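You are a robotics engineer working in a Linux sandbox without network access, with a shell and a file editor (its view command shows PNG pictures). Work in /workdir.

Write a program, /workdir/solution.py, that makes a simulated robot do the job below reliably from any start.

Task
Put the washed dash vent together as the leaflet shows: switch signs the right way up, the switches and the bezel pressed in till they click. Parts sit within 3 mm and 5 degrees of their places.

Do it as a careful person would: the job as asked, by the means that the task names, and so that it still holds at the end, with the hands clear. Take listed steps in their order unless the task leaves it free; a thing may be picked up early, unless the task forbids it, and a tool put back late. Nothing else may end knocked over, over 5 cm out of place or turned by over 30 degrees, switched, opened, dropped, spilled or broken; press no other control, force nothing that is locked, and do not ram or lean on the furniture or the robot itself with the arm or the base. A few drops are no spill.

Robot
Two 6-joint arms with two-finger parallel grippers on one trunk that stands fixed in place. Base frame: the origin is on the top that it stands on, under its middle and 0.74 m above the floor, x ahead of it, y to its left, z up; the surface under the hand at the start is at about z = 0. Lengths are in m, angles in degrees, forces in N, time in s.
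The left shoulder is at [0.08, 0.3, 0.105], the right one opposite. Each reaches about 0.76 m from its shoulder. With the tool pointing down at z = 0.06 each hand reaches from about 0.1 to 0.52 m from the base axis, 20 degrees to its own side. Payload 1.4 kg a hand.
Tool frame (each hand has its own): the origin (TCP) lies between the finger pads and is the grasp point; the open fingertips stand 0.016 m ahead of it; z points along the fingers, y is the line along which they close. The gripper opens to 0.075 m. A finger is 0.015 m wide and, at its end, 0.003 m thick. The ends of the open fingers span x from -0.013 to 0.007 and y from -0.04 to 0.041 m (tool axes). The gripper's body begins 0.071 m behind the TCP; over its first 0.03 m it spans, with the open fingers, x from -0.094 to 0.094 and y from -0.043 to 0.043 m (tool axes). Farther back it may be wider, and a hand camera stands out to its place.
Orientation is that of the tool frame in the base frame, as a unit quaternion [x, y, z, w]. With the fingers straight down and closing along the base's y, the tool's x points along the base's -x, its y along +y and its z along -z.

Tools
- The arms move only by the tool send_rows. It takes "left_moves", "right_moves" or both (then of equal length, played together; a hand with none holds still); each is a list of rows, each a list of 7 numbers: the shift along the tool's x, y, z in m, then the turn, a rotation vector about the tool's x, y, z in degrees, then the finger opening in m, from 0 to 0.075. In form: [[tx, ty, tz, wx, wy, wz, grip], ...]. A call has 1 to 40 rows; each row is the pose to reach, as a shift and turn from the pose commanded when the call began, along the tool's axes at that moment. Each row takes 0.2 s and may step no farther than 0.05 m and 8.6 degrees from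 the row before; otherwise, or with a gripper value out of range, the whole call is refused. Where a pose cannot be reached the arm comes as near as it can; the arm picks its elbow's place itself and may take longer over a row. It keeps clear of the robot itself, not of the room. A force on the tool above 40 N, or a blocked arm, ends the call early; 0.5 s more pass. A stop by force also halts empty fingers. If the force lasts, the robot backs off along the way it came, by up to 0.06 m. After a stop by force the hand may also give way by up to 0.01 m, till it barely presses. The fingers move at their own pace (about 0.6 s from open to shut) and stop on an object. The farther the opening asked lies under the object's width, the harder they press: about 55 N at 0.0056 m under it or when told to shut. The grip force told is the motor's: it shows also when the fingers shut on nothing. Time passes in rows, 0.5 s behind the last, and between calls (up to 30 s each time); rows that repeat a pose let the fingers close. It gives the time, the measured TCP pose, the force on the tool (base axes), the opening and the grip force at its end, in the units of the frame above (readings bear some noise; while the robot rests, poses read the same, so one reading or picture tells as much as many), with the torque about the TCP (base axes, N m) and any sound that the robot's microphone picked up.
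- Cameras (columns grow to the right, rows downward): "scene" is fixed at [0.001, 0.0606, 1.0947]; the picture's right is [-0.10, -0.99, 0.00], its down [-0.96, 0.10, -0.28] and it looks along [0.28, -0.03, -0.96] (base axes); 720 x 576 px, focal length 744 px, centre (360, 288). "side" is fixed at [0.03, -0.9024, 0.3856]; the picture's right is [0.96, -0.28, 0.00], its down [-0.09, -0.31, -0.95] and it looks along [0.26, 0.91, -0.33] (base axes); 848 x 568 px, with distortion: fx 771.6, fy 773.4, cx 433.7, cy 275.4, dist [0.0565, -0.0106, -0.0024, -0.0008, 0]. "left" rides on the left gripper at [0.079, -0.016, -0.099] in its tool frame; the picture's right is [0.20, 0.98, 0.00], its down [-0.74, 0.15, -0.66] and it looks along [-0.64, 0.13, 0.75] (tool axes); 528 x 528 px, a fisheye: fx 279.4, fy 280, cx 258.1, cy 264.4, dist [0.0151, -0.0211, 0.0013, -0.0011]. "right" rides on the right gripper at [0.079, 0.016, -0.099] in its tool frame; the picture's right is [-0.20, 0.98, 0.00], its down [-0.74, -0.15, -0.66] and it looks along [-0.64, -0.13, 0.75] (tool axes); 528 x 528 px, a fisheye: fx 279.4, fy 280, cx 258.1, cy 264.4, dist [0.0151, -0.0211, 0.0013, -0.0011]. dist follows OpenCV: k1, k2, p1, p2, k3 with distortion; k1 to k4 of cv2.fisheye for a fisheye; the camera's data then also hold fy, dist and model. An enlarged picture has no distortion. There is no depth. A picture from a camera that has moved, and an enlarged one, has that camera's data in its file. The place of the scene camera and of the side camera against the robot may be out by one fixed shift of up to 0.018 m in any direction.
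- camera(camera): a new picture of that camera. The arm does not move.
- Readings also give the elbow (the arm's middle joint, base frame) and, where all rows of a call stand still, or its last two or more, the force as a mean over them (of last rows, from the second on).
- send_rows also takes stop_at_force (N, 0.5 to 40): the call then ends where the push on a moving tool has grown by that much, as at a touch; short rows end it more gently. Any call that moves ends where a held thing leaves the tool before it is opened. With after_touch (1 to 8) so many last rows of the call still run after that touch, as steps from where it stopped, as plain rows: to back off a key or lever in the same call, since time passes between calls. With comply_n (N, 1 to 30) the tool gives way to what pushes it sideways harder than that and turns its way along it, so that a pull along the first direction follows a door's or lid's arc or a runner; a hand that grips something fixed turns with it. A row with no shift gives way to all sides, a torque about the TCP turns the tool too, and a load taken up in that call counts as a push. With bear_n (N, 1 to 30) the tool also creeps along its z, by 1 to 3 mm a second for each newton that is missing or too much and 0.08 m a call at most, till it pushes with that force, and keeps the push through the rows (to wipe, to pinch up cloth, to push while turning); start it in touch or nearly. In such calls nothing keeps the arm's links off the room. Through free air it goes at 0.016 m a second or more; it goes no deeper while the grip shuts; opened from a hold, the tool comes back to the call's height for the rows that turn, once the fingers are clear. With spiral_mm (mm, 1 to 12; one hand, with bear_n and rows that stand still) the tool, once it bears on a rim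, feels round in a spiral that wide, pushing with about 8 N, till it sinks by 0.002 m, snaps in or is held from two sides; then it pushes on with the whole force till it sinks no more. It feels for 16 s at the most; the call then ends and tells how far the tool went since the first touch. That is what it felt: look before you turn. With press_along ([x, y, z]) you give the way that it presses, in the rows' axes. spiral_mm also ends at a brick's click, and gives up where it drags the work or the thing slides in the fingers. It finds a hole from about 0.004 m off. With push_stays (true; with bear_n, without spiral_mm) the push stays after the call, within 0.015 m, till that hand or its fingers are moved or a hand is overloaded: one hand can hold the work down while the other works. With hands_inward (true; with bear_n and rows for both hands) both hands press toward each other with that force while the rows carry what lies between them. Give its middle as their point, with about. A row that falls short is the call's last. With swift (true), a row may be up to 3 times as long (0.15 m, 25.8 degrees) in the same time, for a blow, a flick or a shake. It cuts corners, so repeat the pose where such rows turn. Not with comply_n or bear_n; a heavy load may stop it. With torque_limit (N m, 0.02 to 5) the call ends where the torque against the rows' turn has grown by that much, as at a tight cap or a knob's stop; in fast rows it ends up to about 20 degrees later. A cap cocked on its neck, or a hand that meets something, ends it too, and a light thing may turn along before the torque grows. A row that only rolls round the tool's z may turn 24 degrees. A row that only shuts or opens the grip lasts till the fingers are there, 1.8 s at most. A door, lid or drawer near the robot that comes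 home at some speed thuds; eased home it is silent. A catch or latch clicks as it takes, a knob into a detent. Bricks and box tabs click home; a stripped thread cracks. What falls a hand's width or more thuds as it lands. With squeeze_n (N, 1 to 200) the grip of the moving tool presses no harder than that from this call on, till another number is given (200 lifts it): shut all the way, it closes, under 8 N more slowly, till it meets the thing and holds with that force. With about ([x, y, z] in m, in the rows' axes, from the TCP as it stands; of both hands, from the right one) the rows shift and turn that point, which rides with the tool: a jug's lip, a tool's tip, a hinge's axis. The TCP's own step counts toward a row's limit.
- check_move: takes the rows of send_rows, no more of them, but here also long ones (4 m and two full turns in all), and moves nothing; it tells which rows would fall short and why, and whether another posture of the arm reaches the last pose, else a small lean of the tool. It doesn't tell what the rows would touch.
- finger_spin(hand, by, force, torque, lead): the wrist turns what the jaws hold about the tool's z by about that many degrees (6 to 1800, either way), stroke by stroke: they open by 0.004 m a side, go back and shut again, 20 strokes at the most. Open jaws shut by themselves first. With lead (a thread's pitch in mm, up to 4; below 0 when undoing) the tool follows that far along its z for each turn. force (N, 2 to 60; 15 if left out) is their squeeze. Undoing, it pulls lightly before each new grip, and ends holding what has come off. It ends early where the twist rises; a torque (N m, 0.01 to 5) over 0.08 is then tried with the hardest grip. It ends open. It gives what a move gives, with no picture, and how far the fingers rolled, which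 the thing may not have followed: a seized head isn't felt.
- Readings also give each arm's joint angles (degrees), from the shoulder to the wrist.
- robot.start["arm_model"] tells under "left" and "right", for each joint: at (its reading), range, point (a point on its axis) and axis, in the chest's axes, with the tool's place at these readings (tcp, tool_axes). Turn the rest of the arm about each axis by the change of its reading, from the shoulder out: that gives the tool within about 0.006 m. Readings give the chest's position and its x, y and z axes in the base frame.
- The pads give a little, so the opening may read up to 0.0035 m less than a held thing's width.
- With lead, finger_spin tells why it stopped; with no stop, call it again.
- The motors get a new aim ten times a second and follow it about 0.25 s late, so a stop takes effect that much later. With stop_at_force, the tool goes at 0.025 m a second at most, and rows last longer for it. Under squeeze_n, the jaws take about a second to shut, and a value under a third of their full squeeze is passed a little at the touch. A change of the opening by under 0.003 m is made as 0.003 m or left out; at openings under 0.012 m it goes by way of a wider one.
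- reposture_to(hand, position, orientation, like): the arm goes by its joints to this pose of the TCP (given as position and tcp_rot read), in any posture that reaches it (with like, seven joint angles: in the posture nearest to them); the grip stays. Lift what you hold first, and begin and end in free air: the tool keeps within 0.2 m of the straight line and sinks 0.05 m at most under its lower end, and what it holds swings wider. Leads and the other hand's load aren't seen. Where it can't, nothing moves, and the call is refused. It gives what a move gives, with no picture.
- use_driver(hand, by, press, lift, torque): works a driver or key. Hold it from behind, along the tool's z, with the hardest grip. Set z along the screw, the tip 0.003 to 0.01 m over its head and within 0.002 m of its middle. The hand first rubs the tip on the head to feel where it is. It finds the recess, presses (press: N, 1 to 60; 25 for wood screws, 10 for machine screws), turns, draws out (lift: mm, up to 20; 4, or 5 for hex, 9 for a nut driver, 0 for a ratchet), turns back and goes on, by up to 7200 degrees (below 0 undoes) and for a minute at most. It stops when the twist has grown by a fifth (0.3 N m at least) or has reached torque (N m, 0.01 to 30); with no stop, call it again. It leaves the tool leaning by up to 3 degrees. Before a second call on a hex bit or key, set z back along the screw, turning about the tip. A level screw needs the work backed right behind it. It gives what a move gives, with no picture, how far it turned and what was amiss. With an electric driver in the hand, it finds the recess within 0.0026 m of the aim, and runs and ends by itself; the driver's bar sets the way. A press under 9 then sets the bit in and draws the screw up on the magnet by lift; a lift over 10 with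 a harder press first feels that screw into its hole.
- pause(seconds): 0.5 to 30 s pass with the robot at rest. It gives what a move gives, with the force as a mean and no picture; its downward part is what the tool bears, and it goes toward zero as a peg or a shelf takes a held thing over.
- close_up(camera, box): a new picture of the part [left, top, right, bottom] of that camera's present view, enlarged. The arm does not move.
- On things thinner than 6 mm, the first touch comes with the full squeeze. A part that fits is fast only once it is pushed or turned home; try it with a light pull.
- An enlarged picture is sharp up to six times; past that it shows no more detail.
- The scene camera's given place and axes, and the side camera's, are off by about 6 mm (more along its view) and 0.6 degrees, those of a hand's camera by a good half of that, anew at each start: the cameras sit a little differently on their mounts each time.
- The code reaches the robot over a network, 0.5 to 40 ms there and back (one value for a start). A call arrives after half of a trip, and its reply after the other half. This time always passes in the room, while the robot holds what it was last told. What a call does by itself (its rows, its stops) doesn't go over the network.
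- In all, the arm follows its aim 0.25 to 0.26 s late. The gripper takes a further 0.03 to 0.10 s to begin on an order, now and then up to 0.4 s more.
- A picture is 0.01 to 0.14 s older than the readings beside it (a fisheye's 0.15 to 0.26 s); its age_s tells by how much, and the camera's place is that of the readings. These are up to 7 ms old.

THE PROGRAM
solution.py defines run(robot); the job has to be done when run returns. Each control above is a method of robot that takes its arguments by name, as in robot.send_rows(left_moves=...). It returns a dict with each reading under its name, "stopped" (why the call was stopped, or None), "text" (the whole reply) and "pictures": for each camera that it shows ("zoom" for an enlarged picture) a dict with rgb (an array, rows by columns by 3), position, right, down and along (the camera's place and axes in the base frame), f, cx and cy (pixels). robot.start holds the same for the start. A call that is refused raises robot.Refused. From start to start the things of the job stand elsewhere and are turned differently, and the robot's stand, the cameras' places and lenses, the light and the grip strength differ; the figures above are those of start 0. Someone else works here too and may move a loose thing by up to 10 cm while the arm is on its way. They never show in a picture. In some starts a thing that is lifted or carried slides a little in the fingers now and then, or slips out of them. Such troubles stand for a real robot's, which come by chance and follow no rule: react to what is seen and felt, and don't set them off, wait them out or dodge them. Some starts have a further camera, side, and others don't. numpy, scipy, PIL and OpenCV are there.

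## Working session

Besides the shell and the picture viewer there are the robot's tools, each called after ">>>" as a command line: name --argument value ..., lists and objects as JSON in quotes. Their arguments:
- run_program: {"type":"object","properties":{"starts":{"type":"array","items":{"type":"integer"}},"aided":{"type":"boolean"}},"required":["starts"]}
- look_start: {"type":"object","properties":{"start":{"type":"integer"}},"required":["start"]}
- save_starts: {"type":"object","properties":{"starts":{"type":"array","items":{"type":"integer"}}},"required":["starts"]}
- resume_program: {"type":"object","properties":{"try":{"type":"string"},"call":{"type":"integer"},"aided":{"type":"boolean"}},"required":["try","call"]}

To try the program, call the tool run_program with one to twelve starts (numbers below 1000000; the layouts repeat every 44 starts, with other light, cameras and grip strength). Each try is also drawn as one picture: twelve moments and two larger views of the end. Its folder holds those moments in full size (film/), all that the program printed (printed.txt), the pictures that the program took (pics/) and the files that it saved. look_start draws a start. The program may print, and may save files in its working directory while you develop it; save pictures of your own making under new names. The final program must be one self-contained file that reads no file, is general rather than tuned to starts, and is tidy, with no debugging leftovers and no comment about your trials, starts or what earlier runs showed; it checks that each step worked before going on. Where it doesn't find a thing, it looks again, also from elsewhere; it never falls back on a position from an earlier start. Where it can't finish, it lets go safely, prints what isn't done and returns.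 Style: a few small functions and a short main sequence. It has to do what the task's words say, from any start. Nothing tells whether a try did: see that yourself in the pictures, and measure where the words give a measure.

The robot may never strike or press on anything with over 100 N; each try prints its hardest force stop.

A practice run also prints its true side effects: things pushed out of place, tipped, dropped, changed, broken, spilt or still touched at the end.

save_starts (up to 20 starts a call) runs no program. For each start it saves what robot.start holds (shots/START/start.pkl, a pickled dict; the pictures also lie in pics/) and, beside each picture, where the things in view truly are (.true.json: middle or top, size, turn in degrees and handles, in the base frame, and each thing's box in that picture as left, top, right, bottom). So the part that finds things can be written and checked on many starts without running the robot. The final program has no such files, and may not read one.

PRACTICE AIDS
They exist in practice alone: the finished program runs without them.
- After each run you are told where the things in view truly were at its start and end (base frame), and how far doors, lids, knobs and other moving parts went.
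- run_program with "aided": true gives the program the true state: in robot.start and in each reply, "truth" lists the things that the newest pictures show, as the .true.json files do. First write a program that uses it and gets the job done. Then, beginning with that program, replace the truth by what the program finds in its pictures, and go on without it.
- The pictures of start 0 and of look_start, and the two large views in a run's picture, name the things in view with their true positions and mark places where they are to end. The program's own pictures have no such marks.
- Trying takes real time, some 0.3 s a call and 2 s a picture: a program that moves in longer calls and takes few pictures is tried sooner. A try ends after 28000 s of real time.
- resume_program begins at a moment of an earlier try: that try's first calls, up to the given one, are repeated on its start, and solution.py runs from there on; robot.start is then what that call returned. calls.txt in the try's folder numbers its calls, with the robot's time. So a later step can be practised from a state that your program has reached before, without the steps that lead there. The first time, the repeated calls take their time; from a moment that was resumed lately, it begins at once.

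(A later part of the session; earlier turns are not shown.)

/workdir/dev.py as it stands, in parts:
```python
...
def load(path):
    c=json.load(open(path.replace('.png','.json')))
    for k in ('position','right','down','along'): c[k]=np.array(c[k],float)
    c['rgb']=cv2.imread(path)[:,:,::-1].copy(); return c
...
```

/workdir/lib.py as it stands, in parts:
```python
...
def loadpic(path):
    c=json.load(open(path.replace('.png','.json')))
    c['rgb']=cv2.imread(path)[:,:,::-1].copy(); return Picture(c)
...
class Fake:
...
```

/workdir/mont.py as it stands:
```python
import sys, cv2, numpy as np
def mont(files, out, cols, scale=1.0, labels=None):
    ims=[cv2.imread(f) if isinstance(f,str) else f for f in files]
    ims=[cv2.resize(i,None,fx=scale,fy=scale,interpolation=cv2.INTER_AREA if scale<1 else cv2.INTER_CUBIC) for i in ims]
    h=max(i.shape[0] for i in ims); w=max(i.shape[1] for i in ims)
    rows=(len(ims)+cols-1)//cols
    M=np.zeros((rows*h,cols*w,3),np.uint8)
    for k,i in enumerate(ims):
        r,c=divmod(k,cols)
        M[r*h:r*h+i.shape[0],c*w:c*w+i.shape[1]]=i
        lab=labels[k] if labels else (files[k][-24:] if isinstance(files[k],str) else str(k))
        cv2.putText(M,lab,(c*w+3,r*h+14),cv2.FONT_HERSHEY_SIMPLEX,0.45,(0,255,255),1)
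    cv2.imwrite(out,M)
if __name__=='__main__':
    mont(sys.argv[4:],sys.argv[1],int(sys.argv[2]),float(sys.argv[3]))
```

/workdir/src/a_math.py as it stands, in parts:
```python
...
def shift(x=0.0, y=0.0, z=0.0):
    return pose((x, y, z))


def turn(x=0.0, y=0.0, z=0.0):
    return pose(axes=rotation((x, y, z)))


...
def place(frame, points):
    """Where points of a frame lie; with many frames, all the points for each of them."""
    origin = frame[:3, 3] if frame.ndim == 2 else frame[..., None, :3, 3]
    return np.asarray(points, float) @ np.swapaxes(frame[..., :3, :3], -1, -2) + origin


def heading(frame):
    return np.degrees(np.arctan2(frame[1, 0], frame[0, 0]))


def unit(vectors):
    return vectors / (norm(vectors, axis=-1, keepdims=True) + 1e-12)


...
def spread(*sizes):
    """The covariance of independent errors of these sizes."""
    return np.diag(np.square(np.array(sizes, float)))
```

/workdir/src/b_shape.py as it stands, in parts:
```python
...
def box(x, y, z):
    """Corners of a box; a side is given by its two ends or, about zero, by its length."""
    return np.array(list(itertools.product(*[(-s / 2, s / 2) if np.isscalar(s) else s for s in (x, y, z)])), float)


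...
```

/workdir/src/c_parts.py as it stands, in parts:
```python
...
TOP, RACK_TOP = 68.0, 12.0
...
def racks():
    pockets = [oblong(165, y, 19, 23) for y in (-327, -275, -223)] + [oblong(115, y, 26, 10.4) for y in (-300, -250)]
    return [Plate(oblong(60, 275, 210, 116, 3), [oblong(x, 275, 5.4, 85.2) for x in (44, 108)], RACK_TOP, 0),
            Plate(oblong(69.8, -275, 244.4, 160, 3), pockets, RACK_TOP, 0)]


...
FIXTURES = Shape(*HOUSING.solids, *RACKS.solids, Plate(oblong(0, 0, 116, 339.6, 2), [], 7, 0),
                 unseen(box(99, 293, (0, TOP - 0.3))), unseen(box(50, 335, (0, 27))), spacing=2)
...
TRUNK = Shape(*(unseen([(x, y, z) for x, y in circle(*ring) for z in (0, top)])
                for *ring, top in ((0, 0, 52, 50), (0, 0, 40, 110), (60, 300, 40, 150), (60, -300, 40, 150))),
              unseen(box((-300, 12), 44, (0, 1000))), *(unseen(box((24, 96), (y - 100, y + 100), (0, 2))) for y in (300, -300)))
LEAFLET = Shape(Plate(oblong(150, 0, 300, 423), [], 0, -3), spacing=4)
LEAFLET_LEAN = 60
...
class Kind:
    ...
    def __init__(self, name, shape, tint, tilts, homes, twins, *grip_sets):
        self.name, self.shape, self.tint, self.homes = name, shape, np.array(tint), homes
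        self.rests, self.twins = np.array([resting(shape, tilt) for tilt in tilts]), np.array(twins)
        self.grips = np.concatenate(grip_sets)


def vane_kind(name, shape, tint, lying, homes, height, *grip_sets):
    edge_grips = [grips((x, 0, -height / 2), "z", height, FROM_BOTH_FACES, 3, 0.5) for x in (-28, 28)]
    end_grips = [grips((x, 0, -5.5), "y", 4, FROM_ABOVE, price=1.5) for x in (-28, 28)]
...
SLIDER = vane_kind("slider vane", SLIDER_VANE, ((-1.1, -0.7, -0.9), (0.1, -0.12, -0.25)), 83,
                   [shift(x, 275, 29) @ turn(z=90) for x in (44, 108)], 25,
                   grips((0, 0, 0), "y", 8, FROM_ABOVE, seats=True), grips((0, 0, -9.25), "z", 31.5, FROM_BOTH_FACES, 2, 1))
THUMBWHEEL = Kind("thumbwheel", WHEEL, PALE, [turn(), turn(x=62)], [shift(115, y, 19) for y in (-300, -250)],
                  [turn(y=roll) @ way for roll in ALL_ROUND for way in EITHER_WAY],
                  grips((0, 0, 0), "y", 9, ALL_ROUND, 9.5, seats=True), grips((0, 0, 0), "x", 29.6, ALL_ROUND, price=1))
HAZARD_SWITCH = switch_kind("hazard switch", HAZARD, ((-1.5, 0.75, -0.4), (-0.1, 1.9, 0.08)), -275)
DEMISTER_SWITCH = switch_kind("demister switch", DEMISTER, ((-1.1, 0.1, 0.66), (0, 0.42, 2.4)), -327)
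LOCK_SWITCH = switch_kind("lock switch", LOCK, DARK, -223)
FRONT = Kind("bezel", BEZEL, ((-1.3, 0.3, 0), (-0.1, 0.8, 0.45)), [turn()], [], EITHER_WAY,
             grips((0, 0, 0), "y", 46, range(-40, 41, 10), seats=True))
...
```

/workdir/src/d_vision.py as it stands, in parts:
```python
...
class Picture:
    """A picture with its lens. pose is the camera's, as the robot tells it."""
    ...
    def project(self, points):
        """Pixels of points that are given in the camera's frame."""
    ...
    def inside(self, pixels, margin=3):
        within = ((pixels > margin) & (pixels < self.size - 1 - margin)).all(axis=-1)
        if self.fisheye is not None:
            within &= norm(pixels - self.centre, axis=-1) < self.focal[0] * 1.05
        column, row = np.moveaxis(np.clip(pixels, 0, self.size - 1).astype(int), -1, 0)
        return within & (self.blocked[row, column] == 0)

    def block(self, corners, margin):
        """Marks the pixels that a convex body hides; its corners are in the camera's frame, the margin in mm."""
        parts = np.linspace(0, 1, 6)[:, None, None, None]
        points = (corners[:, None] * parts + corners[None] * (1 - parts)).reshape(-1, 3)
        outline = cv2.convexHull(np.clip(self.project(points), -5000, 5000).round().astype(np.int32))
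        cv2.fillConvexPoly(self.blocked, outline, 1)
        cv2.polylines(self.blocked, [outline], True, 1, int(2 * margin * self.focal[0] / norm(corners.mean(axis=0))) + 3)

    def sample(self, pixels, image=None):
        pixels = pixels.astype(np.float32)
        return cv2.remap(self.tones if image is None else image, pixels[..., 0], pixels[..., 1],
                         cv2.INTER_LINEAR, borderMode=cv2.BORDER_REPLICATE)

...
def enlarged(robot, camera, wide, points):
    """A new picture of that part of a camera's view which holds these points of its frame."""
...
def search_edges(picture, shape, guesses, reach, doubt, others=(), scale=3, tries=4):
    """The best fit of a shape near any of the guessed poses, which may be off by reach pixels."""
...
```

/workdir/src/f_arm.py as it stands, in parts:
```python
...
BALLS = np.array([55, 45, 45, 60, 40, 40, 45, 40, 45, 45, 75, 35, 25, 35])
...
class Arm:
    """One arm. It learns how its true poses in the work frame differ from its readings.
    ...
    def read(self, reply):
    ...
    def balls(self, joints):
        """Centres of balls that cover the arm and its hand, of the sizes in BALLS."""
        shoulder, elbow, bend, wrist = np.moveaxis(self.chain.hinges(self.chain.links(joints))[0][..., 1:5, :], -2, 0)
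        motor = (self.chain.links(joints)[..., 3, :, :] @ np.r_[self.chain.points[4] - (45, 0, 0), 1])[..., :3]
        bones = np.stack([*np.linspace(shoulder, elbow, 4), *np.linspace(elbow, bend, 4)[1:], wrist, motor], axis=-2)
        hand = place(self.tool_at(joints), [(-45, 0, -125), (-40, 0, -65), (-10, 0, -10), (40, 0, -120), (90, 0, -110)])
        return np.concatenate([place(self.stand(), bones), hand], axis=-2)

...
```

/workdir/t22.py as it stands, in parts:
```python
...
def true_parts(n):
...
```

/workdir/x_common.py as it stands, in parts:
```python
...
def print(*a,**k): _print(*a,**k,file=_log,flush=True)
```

View /workdir/v/a.png

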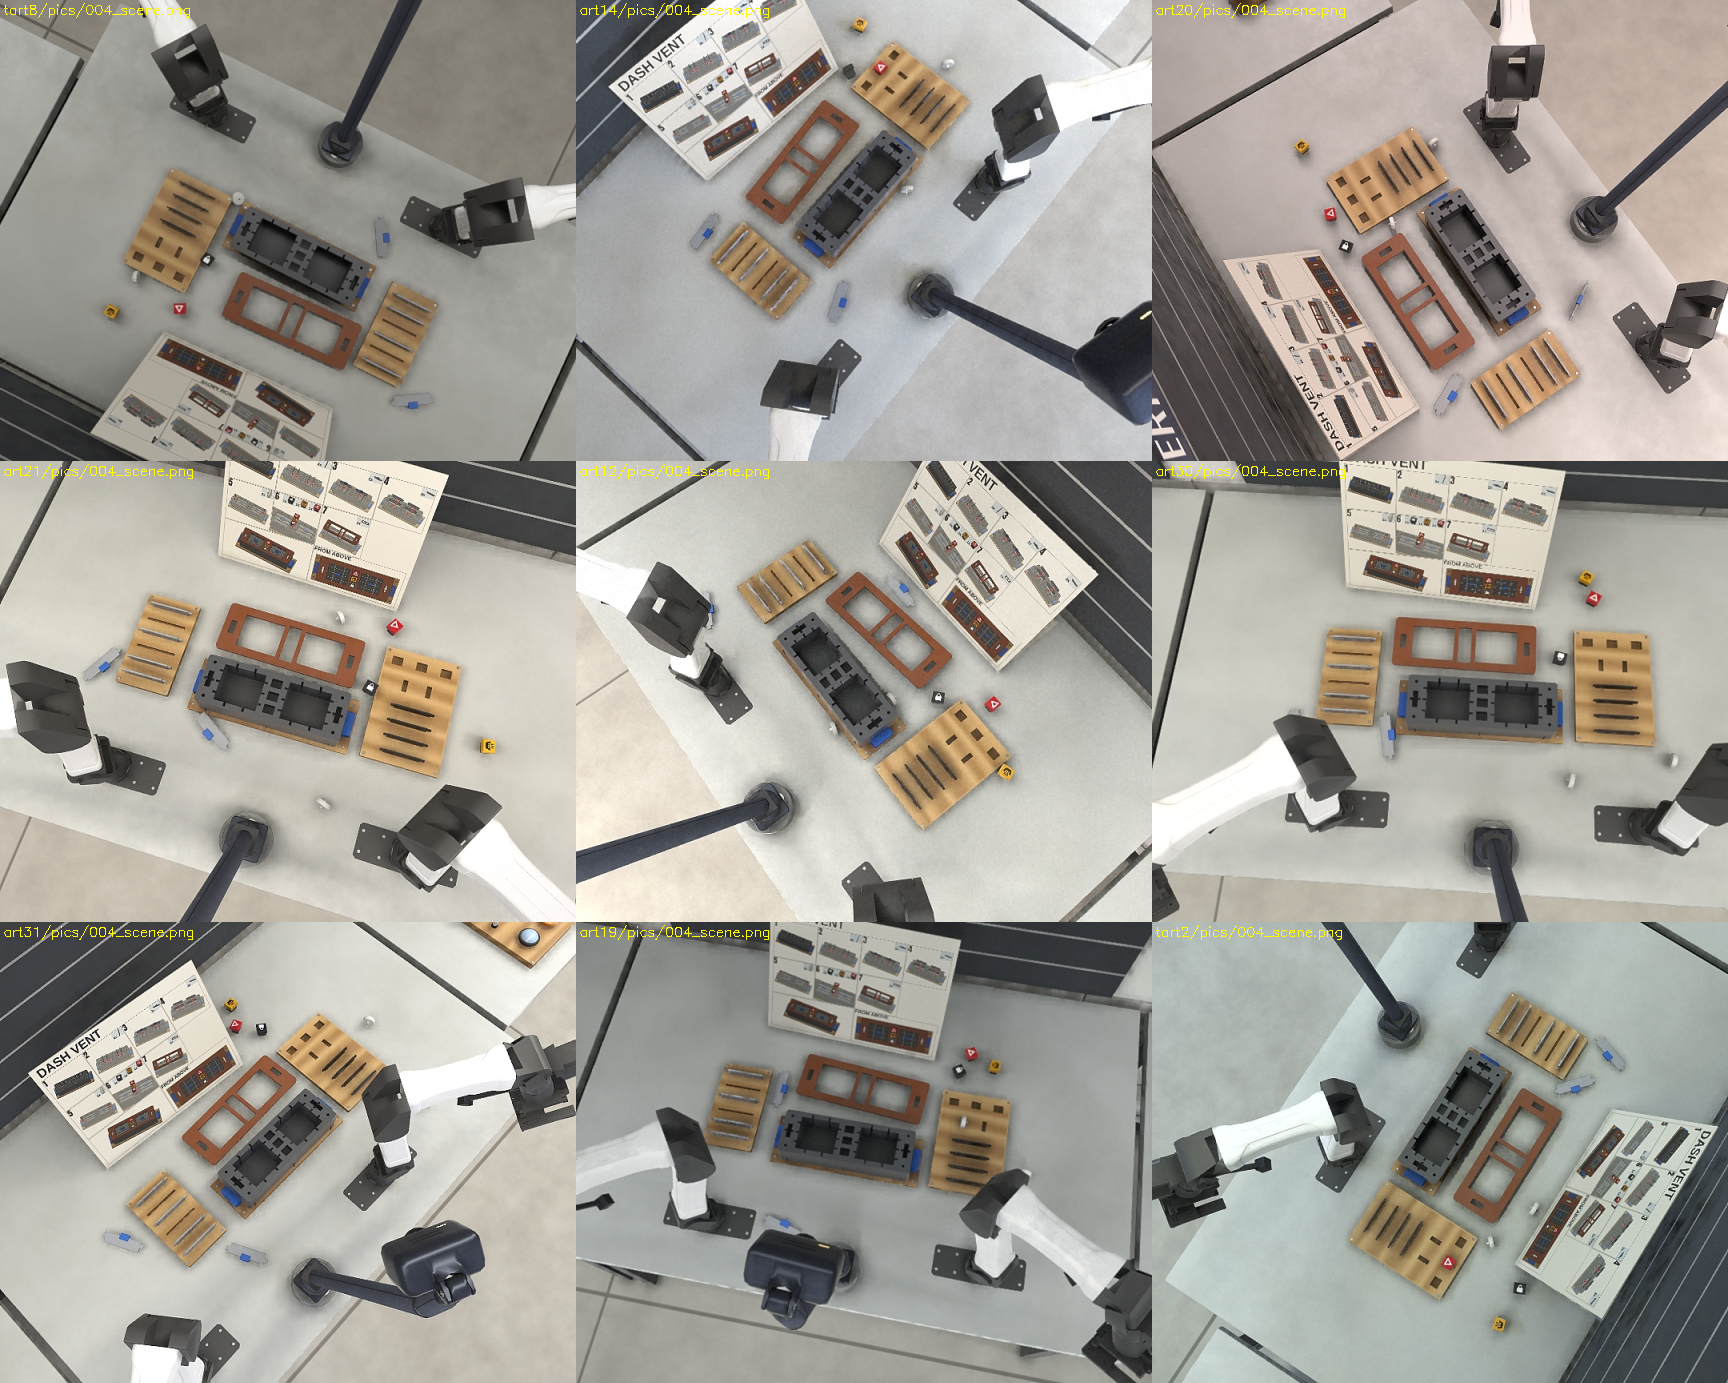

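```bash
cd /workdir && cat t21.py; cat plan_all.txt
```

```text
from lib import *
SH={'slider vane':SLIDER_VANE,'vent thumbwheel':WHEEL,'hazard switch':HAZARD,'demister switch':DEMISTER,'lock switch':LOCK}
def rest(shape,**a):
    T=turn(**a); c=place(T,shape.corners); return shift(*-(c.max(0)+c.min(0))[:2]/2,-c[:,2].min())@T
RE={'slider vane':[dict(x=83),dict(x=0)],'vent thumbwheel':[dict(x=0),dict(x=62)]}
res={}
ims=[]
for n in (8,14,20,21,12,30,31,19,2):
    d=f'runs/015_start{n}/pics/'; wide=loadpic(d+'004_scene.png'); Fw=find_work(wide).frame; F=wide.pose@Fw@inv(workframe(n))
    for k,t in enumerate(loose(n)):
        p=loadpic(d+'%03d_zoom.png'%(5+k)); c=np.array(t['centre'])*1000; sh=SH[t['name']]
        rs=RE.get(t['name'],[dict(x=0),dict(x=104),dict(y=104),dict(x=180)])
        gs=[inv(p.pose)@F@shift(*c[:2])@turn(z=a)@rest(sh,**r) for r in rs for a in range(0,360,10)]
        t0=time.time(); f=search_edges(p,sh,gs,50,spread(10,10,10,8,8,8),scale=3,tries=6); t0=time.time()-t0
        P=inv(F)@p.pose@f.frame
        so=sh.solids[0]; pts=np.random.default_rng(0).dirichlet(np.full(len(so.corners),1.5/len(so.corners)),200)@so.corners*.8+.2*so.corners.mean(0)
        px=p.project(place(f.frame,pts)); L=np.log(p.sample(px[None])[0]); ring=wide.project(place(inv(wide.pose)@F,c*(1,1,0)+np.random.default_rng(0).uniform(-90,90,(400,3))*(1,1,0)))
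        Lr=np.log(wide.sample(ring[None])[0]); g=np.median(np.log(wide.tones[::5,::5]).reshape(-1,3),axis=0)
        ok=(np.ptp(Lr-g,axis=1)<.1)&((Lr-g).mean(1)>-.4); tb=np.median(Lr[ok],axis=0); X=(L-tb)@np.array([[1/3,1,0],[1/3,-1,1],[1/3,0,-1]])
        res.setdefault(t['name'],[]).append('%2d sup %.2f t %.1f med %s  lo %s hi %s'%(n,f.support,t0,np.median(X,axis=0),np.percentile(X,25,axis=0),np.percentile(X,75,axis=0)))
        if n in (8,14,20,21,12,30): ims.append(draw(p,[(sh,f.frame)])[108:468,180:540])
for k,v in res.items(): print(k); print('\n'.join(v[:9]))
mont(ims,'v/a.png',7,.7,['']*99)
 0 sh:R1>1 sh:R1>1 sh:R1>1 sh:R1>1 sl:R1h>1 sl:L2h>1 lo:L1>1 lo:L1>1 lo:L1>1 lo:L1>1 th:L1>1 th:R2>1 ha:R1tR1>1 de:R1>3 lo:R1>1 be:L0>1  13s
 1 sh:R1>1 sh:R1>1 sh:R1>1 sh:R1>1 sl:L1h>1 sl:L1h>1 lo:L1>1 lo:L1>1 lo:L1>1 lo:L1>1 th:R1>1 th:R1>1 ha:R1tR1>1 de:R1>1 lo:R1>1 be:L0>1  7s
 2 sh:R1>1 sh:R0>1 sh:R0>1 sh:R1>1 sl:L1h>1 sl:L1h>1 lo:L1>1 lo:L1>1 lo:R1>1 lo:L1>1 th:R1>1 th:R1>1 ha:R1>1 de:R1>1 lo:R3tR1>1 be:R0>1  8s
 3 sh:R1>1 sh:R1>1 sh:R0>1 sh:R0>1 sl:R3h>1 sl:L1h>1 lo:R1>1 lo:L1>1 lo:L1>1 lo:L1>1 th:R1>1 th:R1>1 ha:R1>1 de:R1tR1>1 lo:R1>1 be:R1>1  11s
 4 sh:R1>1 sh:R1>1 sh:R1>1 sh:R1>1 sl:L1h>1 sl:L3hh>1 lo:L1>1 lo:L1>1 lo:L1>1 lo:L1>1 th:R1>1 th:R2>1 ha:R1>1 de:R1>1 lo:R1tR1>1 be:L0>1  8s
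 5 sh:R1>1 sh:R1>1 sh:R1>1 sh:R1>1 sl:L1h>1 sl:L2h>1 lo:L1>1 lo:L1>1 lo:L1>1 lo:L1>1 th:R1>1 th:R0>1 ha:R1>1 de:R1>1 lo:R1>1 be:L0>1  5s
 6 sh:R1>1 sh:R1>1 sh:R0>1 sh:R0>1 sl:R1>1 sl:L2h>1 lo:R1>1 lo:R1>1 lo:R1>1 lo:R1>1 th:R0>1 th:R1>1 ha:R1tR1>1 de:R1tR1>1 lo:R3>1 be:R1>1  8s
 7 sh:R1>1 sh:R1>1 sh:R1>1 sh:R1>1 sl:L1h>1 sl:L1h>1 lo:L1>1 lo:L1>1 lo:L1>1 lo:L1>1 th:L1>1 th:R0>1 ha:R1tR1>1 de:R1tR1>1 lo:R1>1 be:L0>1  9s
 8 sh:R1>1 sh:R1>1 sh:R1>1 sh:R1>1 sl:L1h>1 sl:L1h>1 lo:L1>1 lo:L1>1 lo:L1>1 lo:L1>1 th:R1>1 th:!!no grip gets the thumb ha:R1>1 de:R1tR1>1 lo:R1>2 be:L1>1  9s
 9 sh:R1>1 sh:R1>1 sh:R1>1 sh:R1>1 sl:L1h>1 sl:L1>1 lo:L1>1 lo:L1>1 lo:L1>1 lo:L1>1 th:!!no grip gets the thumb th:R0>1 ha:R1>1 de:R1>1 lo:R1tR1>1 be:R1>1  6s
10 sh:R1>1 sh:R1>1 sh:R1>1 sh:R1>1 sl:L1h>1 sl:L1h>1 lo:L1>1 lo:L1>1 lo:L1>1 lo:L1>1 th:L1>1 th:R0>1 ha:R1>1 de:R1>1 lo:R2>1 be:L0>1  6s
11 sh:R1>1 sh:R1>1 sh:R1>1 sh:R1>1 sl:L1h>1 sl:L1>1 lo:L1>1 lo:L1>1 lo:L1>1 lo:L1>1 th:R2>1 th:R1>1 ha:R1tR1>1 de:R1>1 lo:R1>3 be:L0>1  10s
```

```bash
cd /workdir && cat > src/i_survey.py <<'E'

# ---------------------------------------------------------------- finding the parts

MAP = np.stack(np.meshgrid(np.arange(-340, 480, 2.0), np.arange(-630, 630, 2.0), 12, indexing="ij"), axis=-1)[:, :, 0]
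TINTS = np.array([[1 / 3, 1, 0], [1 / 3, -1, 1], [1 / 3, 0, -1]], np.float32)


class SceneCamera:
    """The fixed camera. It finds its own pose in the work frame from the housing and the racks."""

    def __init__(self, robot):
        self.robot = robot
        self.take(Picture(robot.start["pictures"]["scene"]))

    def take(self, picture):
        guesses = [inv(picture.pose) @ shift(x, y) for x in (220, 300) for y in range(-200, 201, 80)]
        self.wide, self.fit = picture, search_edges(picture, FIXTURES, guesses, 0.065 * picture.focal[0],
                                                    spread(100, 100, 15, 1, 1, 3), scale=2, tries=6)

    def eye(self):
        return inv(self.fit.frame)

    def look(self, points=None):
        if points is not None:
            return enlarged(self.robot, "scene", self.wide, place(self.fit.frame, points))
        self.take(Picture(self.robot.camera(camera="scene")["pictures"]["scene"]))
        return self.wide

    def base(self):
        """The pose of the robot's base in the work frame."""
        return upright(self.eye() @ inv(self.wide.pose))

    def leaflet(self):
        """The pose of the leaflet's stand in the work frame."""
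        guesses = [self.fit.frame @ shift(260, y, 2) @ turn(z=yaw) @ turn(y=-LEAFLET_LEAN) for y in (-30, 90) for yaw in range(-16, 17, 4)]
        return upright(self.eye() @ search_edges(self.wide, LEAFLET, guesses, 60, spread(50, 80, 50, 10, 5, 10), scale=2, tries=6).frame)


class Overview:
    """A camera's whole view as a map of the table, in tints against the table's own."""

    def __init__(self, camera, hiding):
        picture, back = camera.look(), inv(camera.eye())
        for corners in hiding:
            picture.block(place(back, corners), 1)
        points = place(back, MAP)
        pixels = picture.project(points)
        self.open = picture.inside(pixels) & (points[..., 2] > 50)
        tints = np.log(picture.sample(pixels)) @ TINTS
        near = tints[self.open & (norm(MAP[..., :2] / (1, 1.8), axis=-1) < 300)]
        bright = near[near[:, 0] >= np.median(near[:, 0])]
        self.table = np.median(bright, axis=0) if len(near) else np.zeros(3)
        self.tints = tints - self.table
        levels = np.clip(self.tints * 50 + 150, 0, 255).astype(np.uint8)
        self.odd = np.minimum(norm(levels - cv2.medianBlur(levels, 31).astype(np.float32), axis=-1) / 12, 1)

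    def spots(self, kind, count):
        """The likeliest places of a kind of part."""
        size = np.ptp(kind.shape.solids[0].corners, axis=0).prod() ** (1 / 3) / 5
        likely = (kind.matches(self.tints) & self.open) * (1 if kind is FRONT else self.odd)
        likely = cv2.GaussianBlur(likely.astype(np.float32), (0, 0), 30 if kind is FRONT else size)
        peaks = np.argwhere((likely == cv2.dilate(likely, np.ones((21, 21)))) & (likely > 0.12))
        return [MAP[tuple(peak)] * (1, 1, 0) for peak in sorted(peaks, key=lambda peak: -likely[tuple(peak)])[:count]]

    def tinted(self, picture, kind, frame):
        """The share of a part's first solid that has its kind's tint; frame is its pose in the camera's."""
        inner = kind.shape.points[(kind.shape.points[:, None] <= kind.shape.solids[0].corners).any(axis=1).all(axis=1)]
        return kind.matches(np.log(picture.sample(picture.project(place(frame, kind.skin))[None])) @ TINTS - self.table).mean()
E
python3 - <<'E'
s=open('/workdir/src/a_math.py').read()
s=s.replace('''def heading(frame):
    return np.degrees(np.arctan2(frame[1, 0], frame[0, 0]))
''','''def upright(frame):
    """A pose, set level on the table."""
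    return shift(*frame[:2, 3]) @ turn(z=np.degrees(np.arctan2(frame[1, 0], frame[0, 0])))
''')
open('/workdir/src/a_math.py','w').write(s)
s=open('/workdir/src/c_parts.py').read()
s=s.replace('''        self.grips = np.concatenate(grip_sets)
''','''        self.grips = np.concatenate(grip_sets)

    def matches(self, tints):
        return ((tints > self.tint[0]) & (tints < self.tint[1])).all(axis=-1)
''')
open('/workdir/src/c_parts.py','w').write(s)
s=open('/workdir/lib.py').read()
s+='''
def heading(frame): return np.degrees(np.arctan2(frame[1, 0], frame[0, 0]))
'''
open('/workdir/lib.py','w').write(s)
E
cat > t24.py <<'E'
from t22 import *
class Cam(SceneCamera):
    def __init__(s,pic): s.take(pic)
    def look(s,points=None): return s.wide
ims=[]
cases=[(n,loadpic(f'runs/015_start{n}/pics/004_scene.png')) for n in (8,14,20,21,12,30,31,19,2)]
for n,pic in cases:
    c=Cam(pic); L=c.leaflet(); t0=time.time()
    hide=[box(100,294,(0,TOP)),box(50,336,(0,27)),place(L@turn(y=-60),LEAFLET.corners)]
    o=Overview(c,hide); parts=true_parts(n); s='%2d %.2f '%(n,c.fit.support)
    for k in (SLIDER,THUMBWHEEL,HAZARD_SWITCH,DEMISTER_SWITCH,LOCK_SWITCH,FRONT):
        sp=o.spots(k,99); s+=' %s[%d]'%(k.name[:2],len(sp))
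        for p in parts:
            if p.kind is k:
                d=[norm(x[:2]-p.frame[:2,3]) for x in sp]; i=np.argmin(d) if d else -1
                s+=' #%d:%.0f'%(i,d[i] if d else -1)
    print(s,'%.1f'%(time.time()-t0))
    im=np.dstack([o.odd*o.open*255]*3).astype(np.uint8); im[...,2]*=THUMBWHEEL.matches(o.tints); ims.append(im[::-1,::-1])
mont(ims,'v/a.png',3,.9)
E
python3 t24.py; cat plan_all.txt | tail -22
```

```text
 8 0.90  sl[2] #0:2 #1:2 th[99] #10:7 #14:3 ha[1] #0:7 de[1] #0:3 lo[29] #25:6 be[2] #1:94 0.2
14 0.91  sl[2] #0:1 #1:2 th[70] #9:3 #16:8 ha[1] #0:7 de[1] #0:3 lo[35] #1:15 be[2] #0:88 0.2
20 0.95  sl[2] #1:4 #0:1 th[72] #4:35 #14:6 ha[1] #0:6 de[1] #0:2 lo[62] #20:5 be[2] #0:94 0.2
21 0.89  sl[2] #0:3 #1:2 th[77] #13:7 #11:3 ha[1] #0:1 de[1] #0:3 lo[28] #22:4 be[2] #1:84 0.2
12 0.94  sl[2] #1:7 #0:3 th[76] #19:3 #26:4 ha[1] #0:5 de[1] #0:2 lo[37] #18:4 be[2] #1:85 0.2
30 0.90  sl[1] #0:1 #0:204 th[67] #1:9 #5:5 ha[1] #0:1 de[1] #0:5 lo[33] #13:4 be[2] #1:86 0.2
31 0.89  sl[2] #1:2 #0:1 th[78] #2:11 #44:42 ha[1] #0:2 de[1] #0:4 lo[35] #7:4 be[2] #1:82 0.2
19 0.89  sl[2] #0:2 #1:3 th[81] #26:4 #35:9 ha[1] #0:4 de[1] #0:6 lo[49] #20:5 be[2] #1:92 0.2
 2 0.92  sl[2] #0:2 #1:1 th[75] #7:6 #12:5 ha[1] #0:7 de[1] #0:2 lo[99] #18:8 be[2] #1:90 0.2
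 0 sh:R1>1 sh:R1>1 sh:R1>1 sh:R1>1 sl:R1h>1 sl:L2h>1 lo:L1>1 lo:L1>1 lo:L1>1 lo:L1>1 th:L1>1 th:R2>1 ha:R1tR1>1 de:R1>3 lo:R1>1 be:L0>1  13s
 1 sh:R1>1 sh:R1>1 sh:R1>1 sh:R1>1 sl:L1h>1 sl:L1h>1 lo:L1>1 lo:L1>1 lo:L1>1 lo:L1>1 th:R1>1 th:R1>1 ha:R1tR1>1 de:R1>1 lo:R1>1 be:L0>1  7s
 2 sh:R1>1 sh:R0>1 sh:R0>1 sh:R1>1 sl:L1h>1 sl:L1h>1 lo:L1>1 lo:L1>1 lo:R1>1 lo:L1>1 th:R1>1 th:R1>1 ha:R1>1 de:R1>1 lo:R3tR1>1 be:R0>1  8s
 3 sh:R1>1 sh:R1>1 sh:R0>1 sh:R0>1 sl:R3h>1 sl:L1h>1 lo:R1>1 lo:L1>1 lo:L1>1 lo:L1>1 th:R1>1 th:R1>1 ha:R1>1 de:R1tR1>1 lo:R1>1 be:R1>1  11s
 4 sh:R1>1 sh:R1>1 sh:R1>1 sh:R1>1 sl:L1h>1 sl:L3hh>1 lo:L1>1 lo:L1>1 lo:L1>1 lo:L1>1 th:R1>1 th:R2>1 ha:R1>1 de:R1>1 lo:R1tR1>1 be:L0>1  8s
 5 sh:R1>1 sh:R1>1 sh:R1>1 sh:R1>1 sl:L1h>1 sl:L2h>1 lo:L1>1 lo:L1>1 lo:L1>1 lo:L1>1 th:R1>1 th:R0>1 ha:R1>1 de:R1>1 lo:R1>1 be:L0>1  5s
 6 sh:R1>1 sh:R1>1 sh:R0>1 sh:R0>1 sl:R1>1 sl:L2h>1 lo:R1>1 lo:R1>1 lo:R1>1 lo:R1>1 th:R0>1 th:R1>1 ha:R1tR1>1 de:R1tR1>1 lo:R3>1 be:R1>1  8s
 7 sh:R1>1 sh:R1>1 sh:R1>1 sh:R1>1 sl:L1h>1 sl:L1h>1 lo:L1>1 lo:L1>1 lo:L1>1 lo:L1>1 th:L1>1 th:R0>1 ha:R1tR1>1 de:R1tR1>1 lo:R1>1 be:L0>1  9s
 8 sh:R1>1 sh:R1>1 sh:R1>1 sh:R1>1 sl:L1h>1 sl:L1h>1 lo:L1>1 lo:L1>1 lo:L1>1 lo:L1>1 th:R1>1 th:!!no grip gets the thumb ha:R1>1 de:R1tR1>1 lo:R1>2 be:L1>1  9s
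 9 sh:R1>1 sh:R1>1 sh:R1>1 sh:R1>1 sl:L1h>1 sl:L1>1 lo:L1>1 lo:L1>1 lo:L1>1 lo:L1>1 th:!!no grip gets the thumb th:R0>1 ha:R1>1 de:R1>1 lo:R1tR1>1 be:R1>1  6s
10 sh:R1>1 sh:R1>1 sh:R1>1 sh:R1>1 sl:L1h>1 sl:L1h>1 lo:L1>1 lo:L1>1 lo:L1>1 lo:L1>1 th:L1>1 th:R0>1 ha:R1>1 de:R1>1 lo:R2>1 be:L0>1  6s
11 sh:R1>1 sh:R1>1 sh:R1>1 sh:R1>1 sl:L1h>1 sl:L1>1 lo:L1>1 lo:L1>1 lo:L1>1 lo:L1>1 th:R2>1 th:R1>1 ha:R1tR1>1 de:R1>1 lo:R1>3 be:L0>1  10s
12 sh:L1>1 sh:L1>1 sh:L1>1 sh:R1>1 sl:L1h>1 sl:L3h>1 lo:L1>1 lo:L1>1 lo:L1>1 lo:L1>1 th:L2>1 th:L4>1 ha:R1>1 de:R1>1 lo:R1>1 be:L0>1  9s
13 sh:R1>1 sh:R1>1 sh:R1>1 sh:R1>1 sl:R1h>1 sl:L1h>1 lo:L1>1 lo:L1>1 lo:L1>1 lo:L1>1 th:L1>1 th:R0>1 ha:R1>1 de:R1>1 lo:R1>1 be:L0>1  5s
14 sh:R1>1 sh:R1>1 sh:R1>1 sh:R0>1 sl:L1h>1 sl:R1h>1 lo:L1>1 lo:L1>1 lo:L1>1 lo:L1>1 th:R2>1 th:R0>1 ha:R1>1 de:R1tL1>1 lo:R1tR0>1 be:R0>1  10s
15 sh:R1>1 sh:R1>1 sh:R1>1 sh:R1>1 sl:R3h>1 sl:L2h>1 lo:L1>1 lo:L1>1 lo:L1>1 lo:L1>1 th:L1>1 th:R1>1 ha:R1tR1>1 de:R1>1 lo:R1>1 be:L0>1  9s
16 sh:R1>1 sh:R1>1 sh:R0>1 sh:R0>1 sl:L1>1 sl:L2h>1 lo:L1>1 lo:L1>1 lo:L1>1 lo:L1>1 th:R2>1 th:R1>1 ha:R1>1 de:R1tR0>1 lo:R1>1 be:R1>1  7s
```

View /workdir/v/a.png

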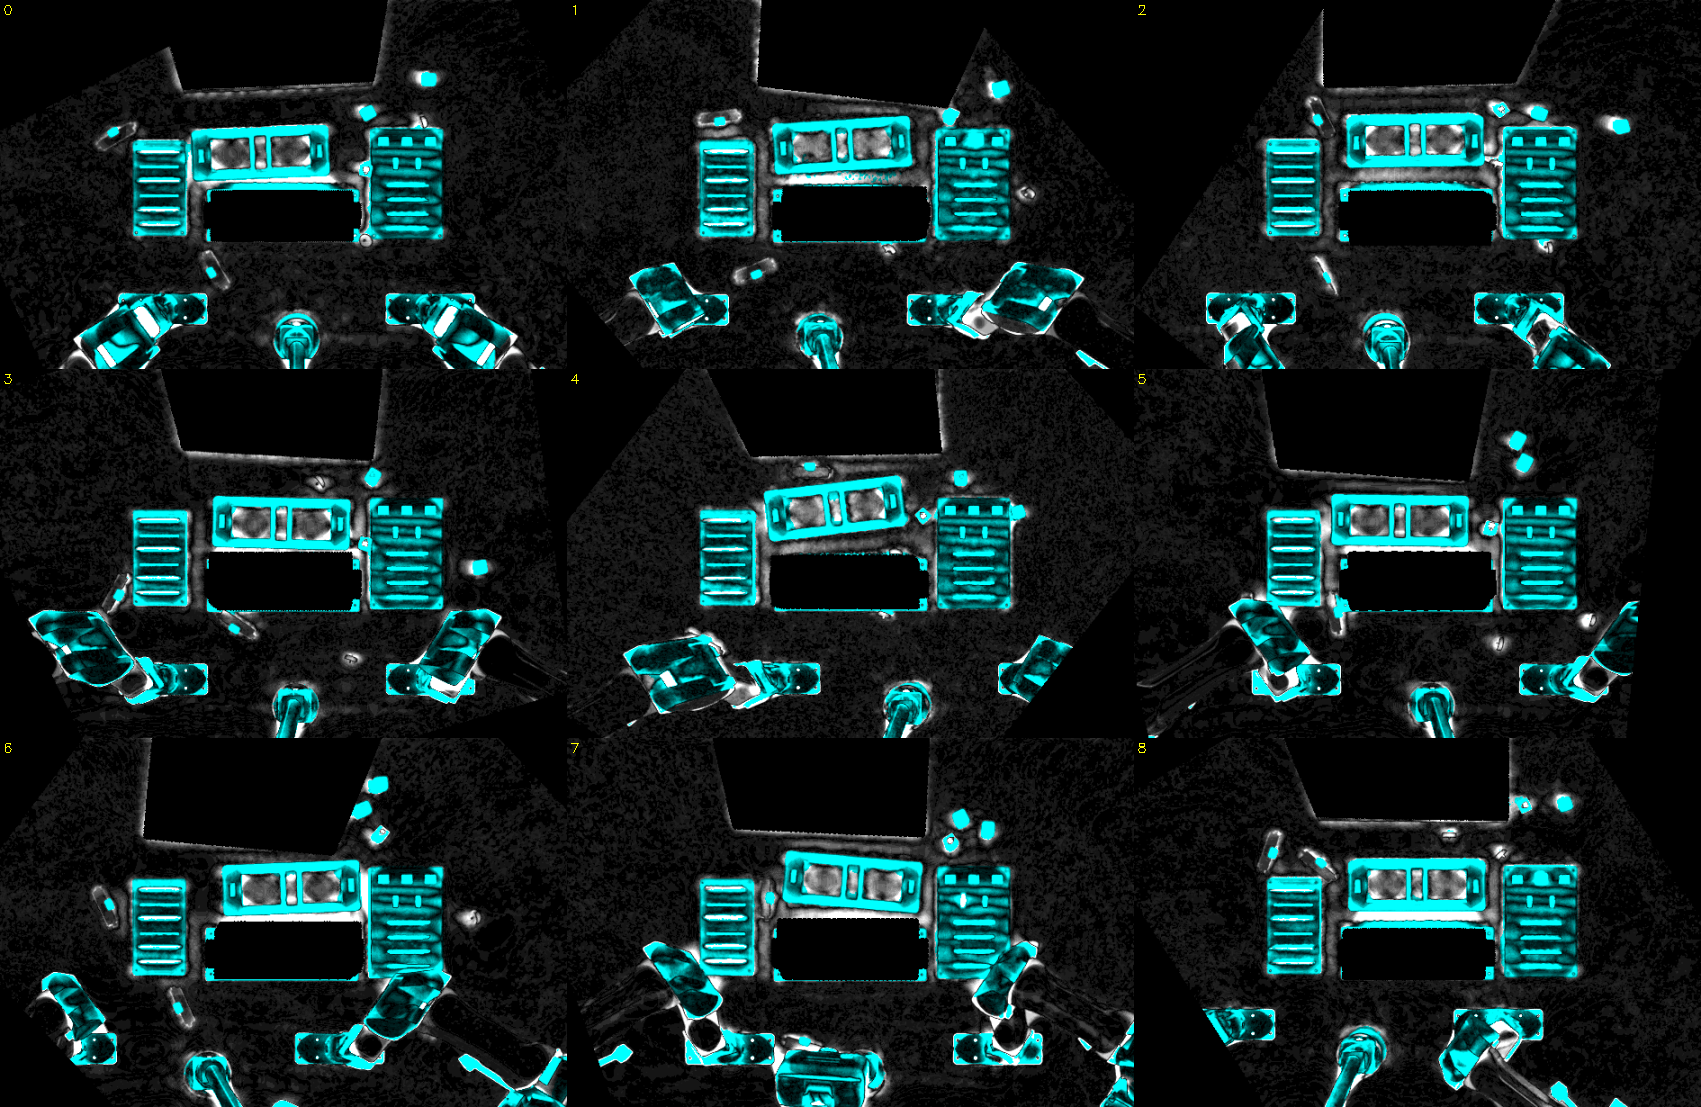

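```bash
cd /workdir && cat > t24.py <<'E'
from t22 import *
class Cam(SceneCamera):
    def __init__(s,pic): s.take(pic)
    def look(s,points=None): return s.wide
ims=[]
cases=[(n,loadpic(f'runs/015_start{n}/pics/004_scene.png'),[np.array([-125,-15,95,70,90,0.])]*2) for n in (8,14,20,21,12,30,31,19,2)]
cases+=[(n,Picture(Fake(n).start['pictures']['scene']),None) for n in (0,1,3,4,5,6,7,9,10,11,13,15)]
ball=unit(np.random.default_rng(0).normal(size=(40,3)))
data=[]
for n,pic,q in cases:
    c=Cam(pic); L=c.leaflet(); t0=time.time(); r=Fake(n); arms=[Arm(r,s) for s in ('left','right')]
    hide=[box(100,294,(0,TOP)),box(50,336,(0,27)),place(L@turn(y=-60),LEAFLET.corners)]+[place(c.base(),s.corners) for s in TRUNK.solids if s.corners[:,2].max()<500]
    for a in arms:
        a.base=c.base(); hide+=[m+ball[:12]*s*1.2 for m,s in zip(a.balls(a.joints if q is None else q[0]),BALLS)]
    parts=true_parts(n)
    o=Overview(c,hide); data.append((n,o.tints,o.open,[(p.kind.name,p.frame) for p in parts]))
pickle.dump(data,open('ov.pkl','wb'))
E
python3 t24.py
cat > t25.py <<'E'
from lib import *
data=pickle.load(open('ov.pkl','rb'))
def rank(likely,parts,name,op):
    peaks=np.argwhere((likely==cv2.dilate(likely,np.ones((21,21))))&(likely>0.02)); peaks=sorted(peaks,key=lambda p:-likely[tuple(p)])
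    sp=[MAP[tuple(p)] for p in peaks]
    sp=[x for x in sp if not any(nm.endswith('vane') and np.abs(place(inv(F),x)[0])<50 and np.abs(place(inv(F),x)[1])<16 for nm,F in parts)]
    out=[]
    for nm,F in parts:
        if nm==name and op[tuple(np.round((F[:2,3]-MAP[0,0,:2])/2).astype(int))]:
            d=[i for i,x in enumerate(sp) if norm(x[:2]-F[:2,3])<20]; out.append(d[0] if d else 99)
    return out
for med,sc,er in ((31,12,0),(15,8,0),(11,8,0),(11,6,3),(9,5,3),(7,4,3),(11,8,5),(15,8,3)):
  for k in (THUMBWHEEL,LOCK_SWITCH):
    R=[]
    for n,t,op,parts in data:
        lv=np.clip(t*50+150,0,255).astype(np.uint8); odd=np.minimum(norm(lv-cv2.medianBlur(lv,med).astype(np.float32),axis=-1)/sc,1)**2
        m=(k.matches(t)&op).astype(np.uint8)
        if er: m=cv2.erode(m,np.ones((er,er)))
        R+=rank(cv2.GaussianBlur((m*odd).astype(np.float32),(0,0),4),parts,k.name,op)
    print(med,sc,er,k.name[:4],R)
E
python3 t25.py; tail -17 plan_all.txt
```

```text
31 12 0 thum [7, 12, 6, 12, 8, 12, 14, 13, 14, 11, 8, 5, 2, 7, 10, 2, 13, 7, 2, 24, 7, 99, 3, 5, 11, 23, 9, 8, 3, 0, 3, 3, 4, 99, 8]
31 12 0 lock [6, 0, 5, 1, 2, 0, 1, 3, 6, 4, 2, 3, 1, 4, 5, 3, 5, 4, 1, 7]
15 8 0 thum [3, 6, 0, 1, 1, 0, 0, 1, 1, 2, 0, 1, 0, 0, 1, 0, 1, 0, 1, 2, 0, 2, 0, 2, 0, 1, 1, 0, 1, 0, 0, 0, 2, 99, 0]
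15 8 0 lock [5, 0, 0, 0, 0, 0, 0, 0, 0, 0, 0, 0, 0, 0, 0, 0, 0, 1, 0, 2]
11 8 0 thum [1, 7, 0, 1, 0, 1, 0, 2, 1, 2, 0, 1, 1, 0, 1, 0, 1, 0, 1, 2, 0, 2, 0, 1, 0, 1, 1, 0, 1, 0, 0, 0, 2, 99, 0]
11 8 0 lock [0, 2, 0, 0, 0, 0, 0, 0, 0, 0, 0, 0, 0, 0, 0, 0, 0, 0, 0, 2]
11 6 3 thum [0, 2, 0, 1, 1, 0, 0, 1, 0, 1, 0, 0, 0, 0, 1, 0, 1, 0, 1, 1, 0, 1, 0, 0, 0, 1, 1, 0, 1, 0, 0, 0, 1, 99, 0]
11 6 3 lock [5, 0, 1, 0, 4, 0, 0, 2, 5, 0, 0, 0, 0, 1, 0, 0, 1, 5, 0, 7]
9 5 3 thum [0, 2, 0, 1, 1, 0, 0, 1, 0, 1, 0, 0, 0, 0, 1, 0, 1, 0, 1, 1, 0, 1, 0, 0, 0, 1, 1, 0, 1, 0, 0, 0, 1, 99, 0]
9 5 3 lock [4, 0, 1, 0, 5, 0, 0, 4, 5, 2, 0, 1, 0, 0, 1, 3, 1, 5, 0, 8]
7 4 3 thum [0, 2, 0, 1, 1, 0, 1, 0, 0, 1, 0, 0, 0, 0, 1, 0, 1, 0, 1, 1, 0, 1, 0, 0, 0, 1, 1, 0, 1, 0, 0, 0, 1, 99, 0]
7 4 3 lock [3, 0, 1, 0, 6, 0, 1, 5, 1, 2, 0, 1, 1, 0, 1, 1, 1, 2, 1, 8]
11 8 5 thum [0, 1, 0, 1, 1, 0, 0, 1, 0, 1, 0, 0, 1, 0, 1, 0, 1, 1, 0, 1, 0, 1, 0, 0, 1, 0, 1, 0, 1, 0, 0, 0, 1, 99, 0]
11 8 5 lock [99, 1, 99, 99, 99, 1, 1, 6, 99, 3, 0, 1, 1, 3, 3, 3, 3, 99, 2, 99]
15 8 3 thum [1, 3, 0, 1, 1, 0, 0, 1, 1, 2, 0, 0, 0, 0, 1, 0, 1, 1, 0, 1, 0, 1, 0, 0, 0, 1, 1, 0, 1, 0, 0, 0, 1, 99, 0]
15 8 3 lock [7, 0, 2, 1, 5, 0, 0, 2, 8, 0, 0, 0, 0, 1, 3, 1, 4, 8, 0, 11]
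 7 sh:R1>1 sh:R1>1 sh:R1>1 sh:R1>1 sl:L1h>1 sl:L1h>1 lo:L1>1 lo:L1>1 lo:L1>1 lo:L1>1 th:L1>1 th:R0>1 ha:R1tR1>1 de:R1tR1>1 lo:R1>1 be:L0>1  9s
 8 sh:R1>1 sh:R1>1 sh:R1>1 sh:R1>1 sl:L1h>1 sl:L1h>1 lo:L1>1 lo:L1>1 lo:L1>1 lo:L1>1 th:R1>1 th:!!no grip gets the thumb ha:R1>1 de:R1tR1>1 lo:R1>2 be:L1>1  9s
 9 sh:R1>1 sh:R1>1 sh:R1>1 sh:R1>1 sl:L1h>1 sl:L1>1 lo:L1>1 lo:L1>1 lo:L1>1 lo:L1>1 th:!!no grip gets the thumb th:R0>1 ha:R1>1 de:R1>1 lo:R1tR1>1 be:R1>1  6s
10 sh:R1>1 sh:R1>1 sh:R1>1 sh:R1>1 sl:L1h>1 sl:L1h>1 lo:L1>1 lo:L1>1 lo:L1>1 lo:L1>1 th:L1>1 th:R0>1 ha:R1>1 de:R1>1 lo:R2>1 be:L0>1  6s
11 sh:R1>1 sh:R1>1 sh:R1>1 sh:R1>1 sl:L1h>1 sl:L1>1 lo:L1>1 lo:L1>1 lo:L1>1 lo:L1>1 th:R2>1 th:R1>1 ha:R1tR1>1 de:R1>1 lo:R1>3 be:L0>1  10s
12 sh:L1>1 sh:L1>1 sh:L1>1 sh:R1>1 sl:L1h>1 sl:L3h>1 lo:L1>1 lo:L1>1 lo:L1>1 lo:L1>1 th:L2>1 th:L4>1 ha:R1>1 de:R1>1 lo:R1>1 be:L0>1  9s
13 sh:R1>1 sh:R1>1 sh:R1>1 sh:R1>1 sl:R1h>1 sl:L1h>1 lo:L1>1 lo:L1>1 lo:L1>1 lo:L1>1 th:L1>1 th:R0>1 ha:R1>1 de:R1>1 lo:R1>1 be:L0>1  5s
14 sh:R1>1 sh:R1>1 sh:R1>1 sh:R0>1 sl:L1h>1 sl:R1h>1 lo:L1>1 lo:L1>1 lo:L1>1 lo:L1>1 th:R2>1 th:R0>1 ha:R1>1 de:R1tL1>1 lo:R1tR0>1 be:R0>1  10s
15 sh:R1>1 sh:R1>1 sh:R1>1 sh:R1>1 sl:R3h>1 sl:L2h>1 lo:L1>1 lo:L1>1 lo:L1>1 lo:L1>1 th:L1>1 th:R1>1 ha:R1tR1>1 de:R1>1 lo:R1>1 be:L0>1  9s
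16 sh:R1>1 sh:R1>1 sh:R0>1 sh:R0>1 sl:L1>1 sl:L2h>1 lo:L1>1 lo:L1>1 lo:L1>1 lo:L1>1 th:R2>1 th:R1>1 ha:R1>1 de:R1tR0>1 lo:R1>1 be:R1>1  7s
17 sh:R1>1 sh:R1>1 sh:R0>1 sh:R0>1 sl:R1h>1 sl:L2h>1 lo:R1>1 lo:L1>1 lo:L1>1 lo:L1>1 th:L0>1 th:L4tR0>1 ha:R1tR1>1 de:R1tL1>1 lo:R1tR0>1 be:R0>1  16s
18 sh:R1>1 sh:R1>1 sh:R1>1 sh:R1>1 sl:!!no grip gets the slide sl:!!no grip gets the slide lo:L1>1 lo:L1>1 lo:L1>1 lo:L1>1 th:L1>1 th:R1>1 ha:R1>1 de:R3>2 lo:R1tR1>1 be:L0>1  9s
19 sh:R1>1 sh:R1>1 sh:R1>1 sh:R1>1 sl:L3h>1 sl:R5h>1 lo:L1>1 lo:L1>1 lo:L1>1 lo:L1>1 th:R0>1 th:R0>1 ha:R1tR1>1 de:R1tR1>1 lo:R1>1 be:L0>1  12s
20 sh:R1>1 sh:R1>1 sh:R1>1 sh:R0>1 sl:R1>1 sl:L1h>1 lo:L1>1 lo:L1>1 lo:L1>1 lo:L1>1 th:R0>1 th:R0>1 ha:R1>1 de:R1>1 lo:R1tL1>1 be:R0>1  8s
21 sh:R1>1 sh:R1>1 sh:R1>1 sh:R1>1 sl:L1h>1 sl:L3h>1 lo:L1>1 lo:L1>1 lo:L1>1 lo:L1>1 th:L1>1 th:L1>1 ha:R1tR1>1 de:R1>2 lo:R1>1 be:L0>1  9s
22 sh:R1>1 sh:R1>1 sh:R1>1 sh:R1>1 sl:L1h>1 sl:L1h>1 lo:L1>1 lo:L1>1 lo:L1>1 lo:L1>1 th:R2h>1 th:R1>1 ha:R1tR1>1 de:R1>1 lo:R1>1 be:L0>1  10s
23 sh:R1>1 sh:R1>1 sh:R1>1 sh:R0>1 sl:L1h>1 sl:L3h>1 lo:L1>1 lo:L1>1 lo:L1>1 lo:L1>1 th:L2>1 th:R0>1 ha:R1tL1>1 de:R1tL2>1 lo:R1>1 be:R1>1  11s
```

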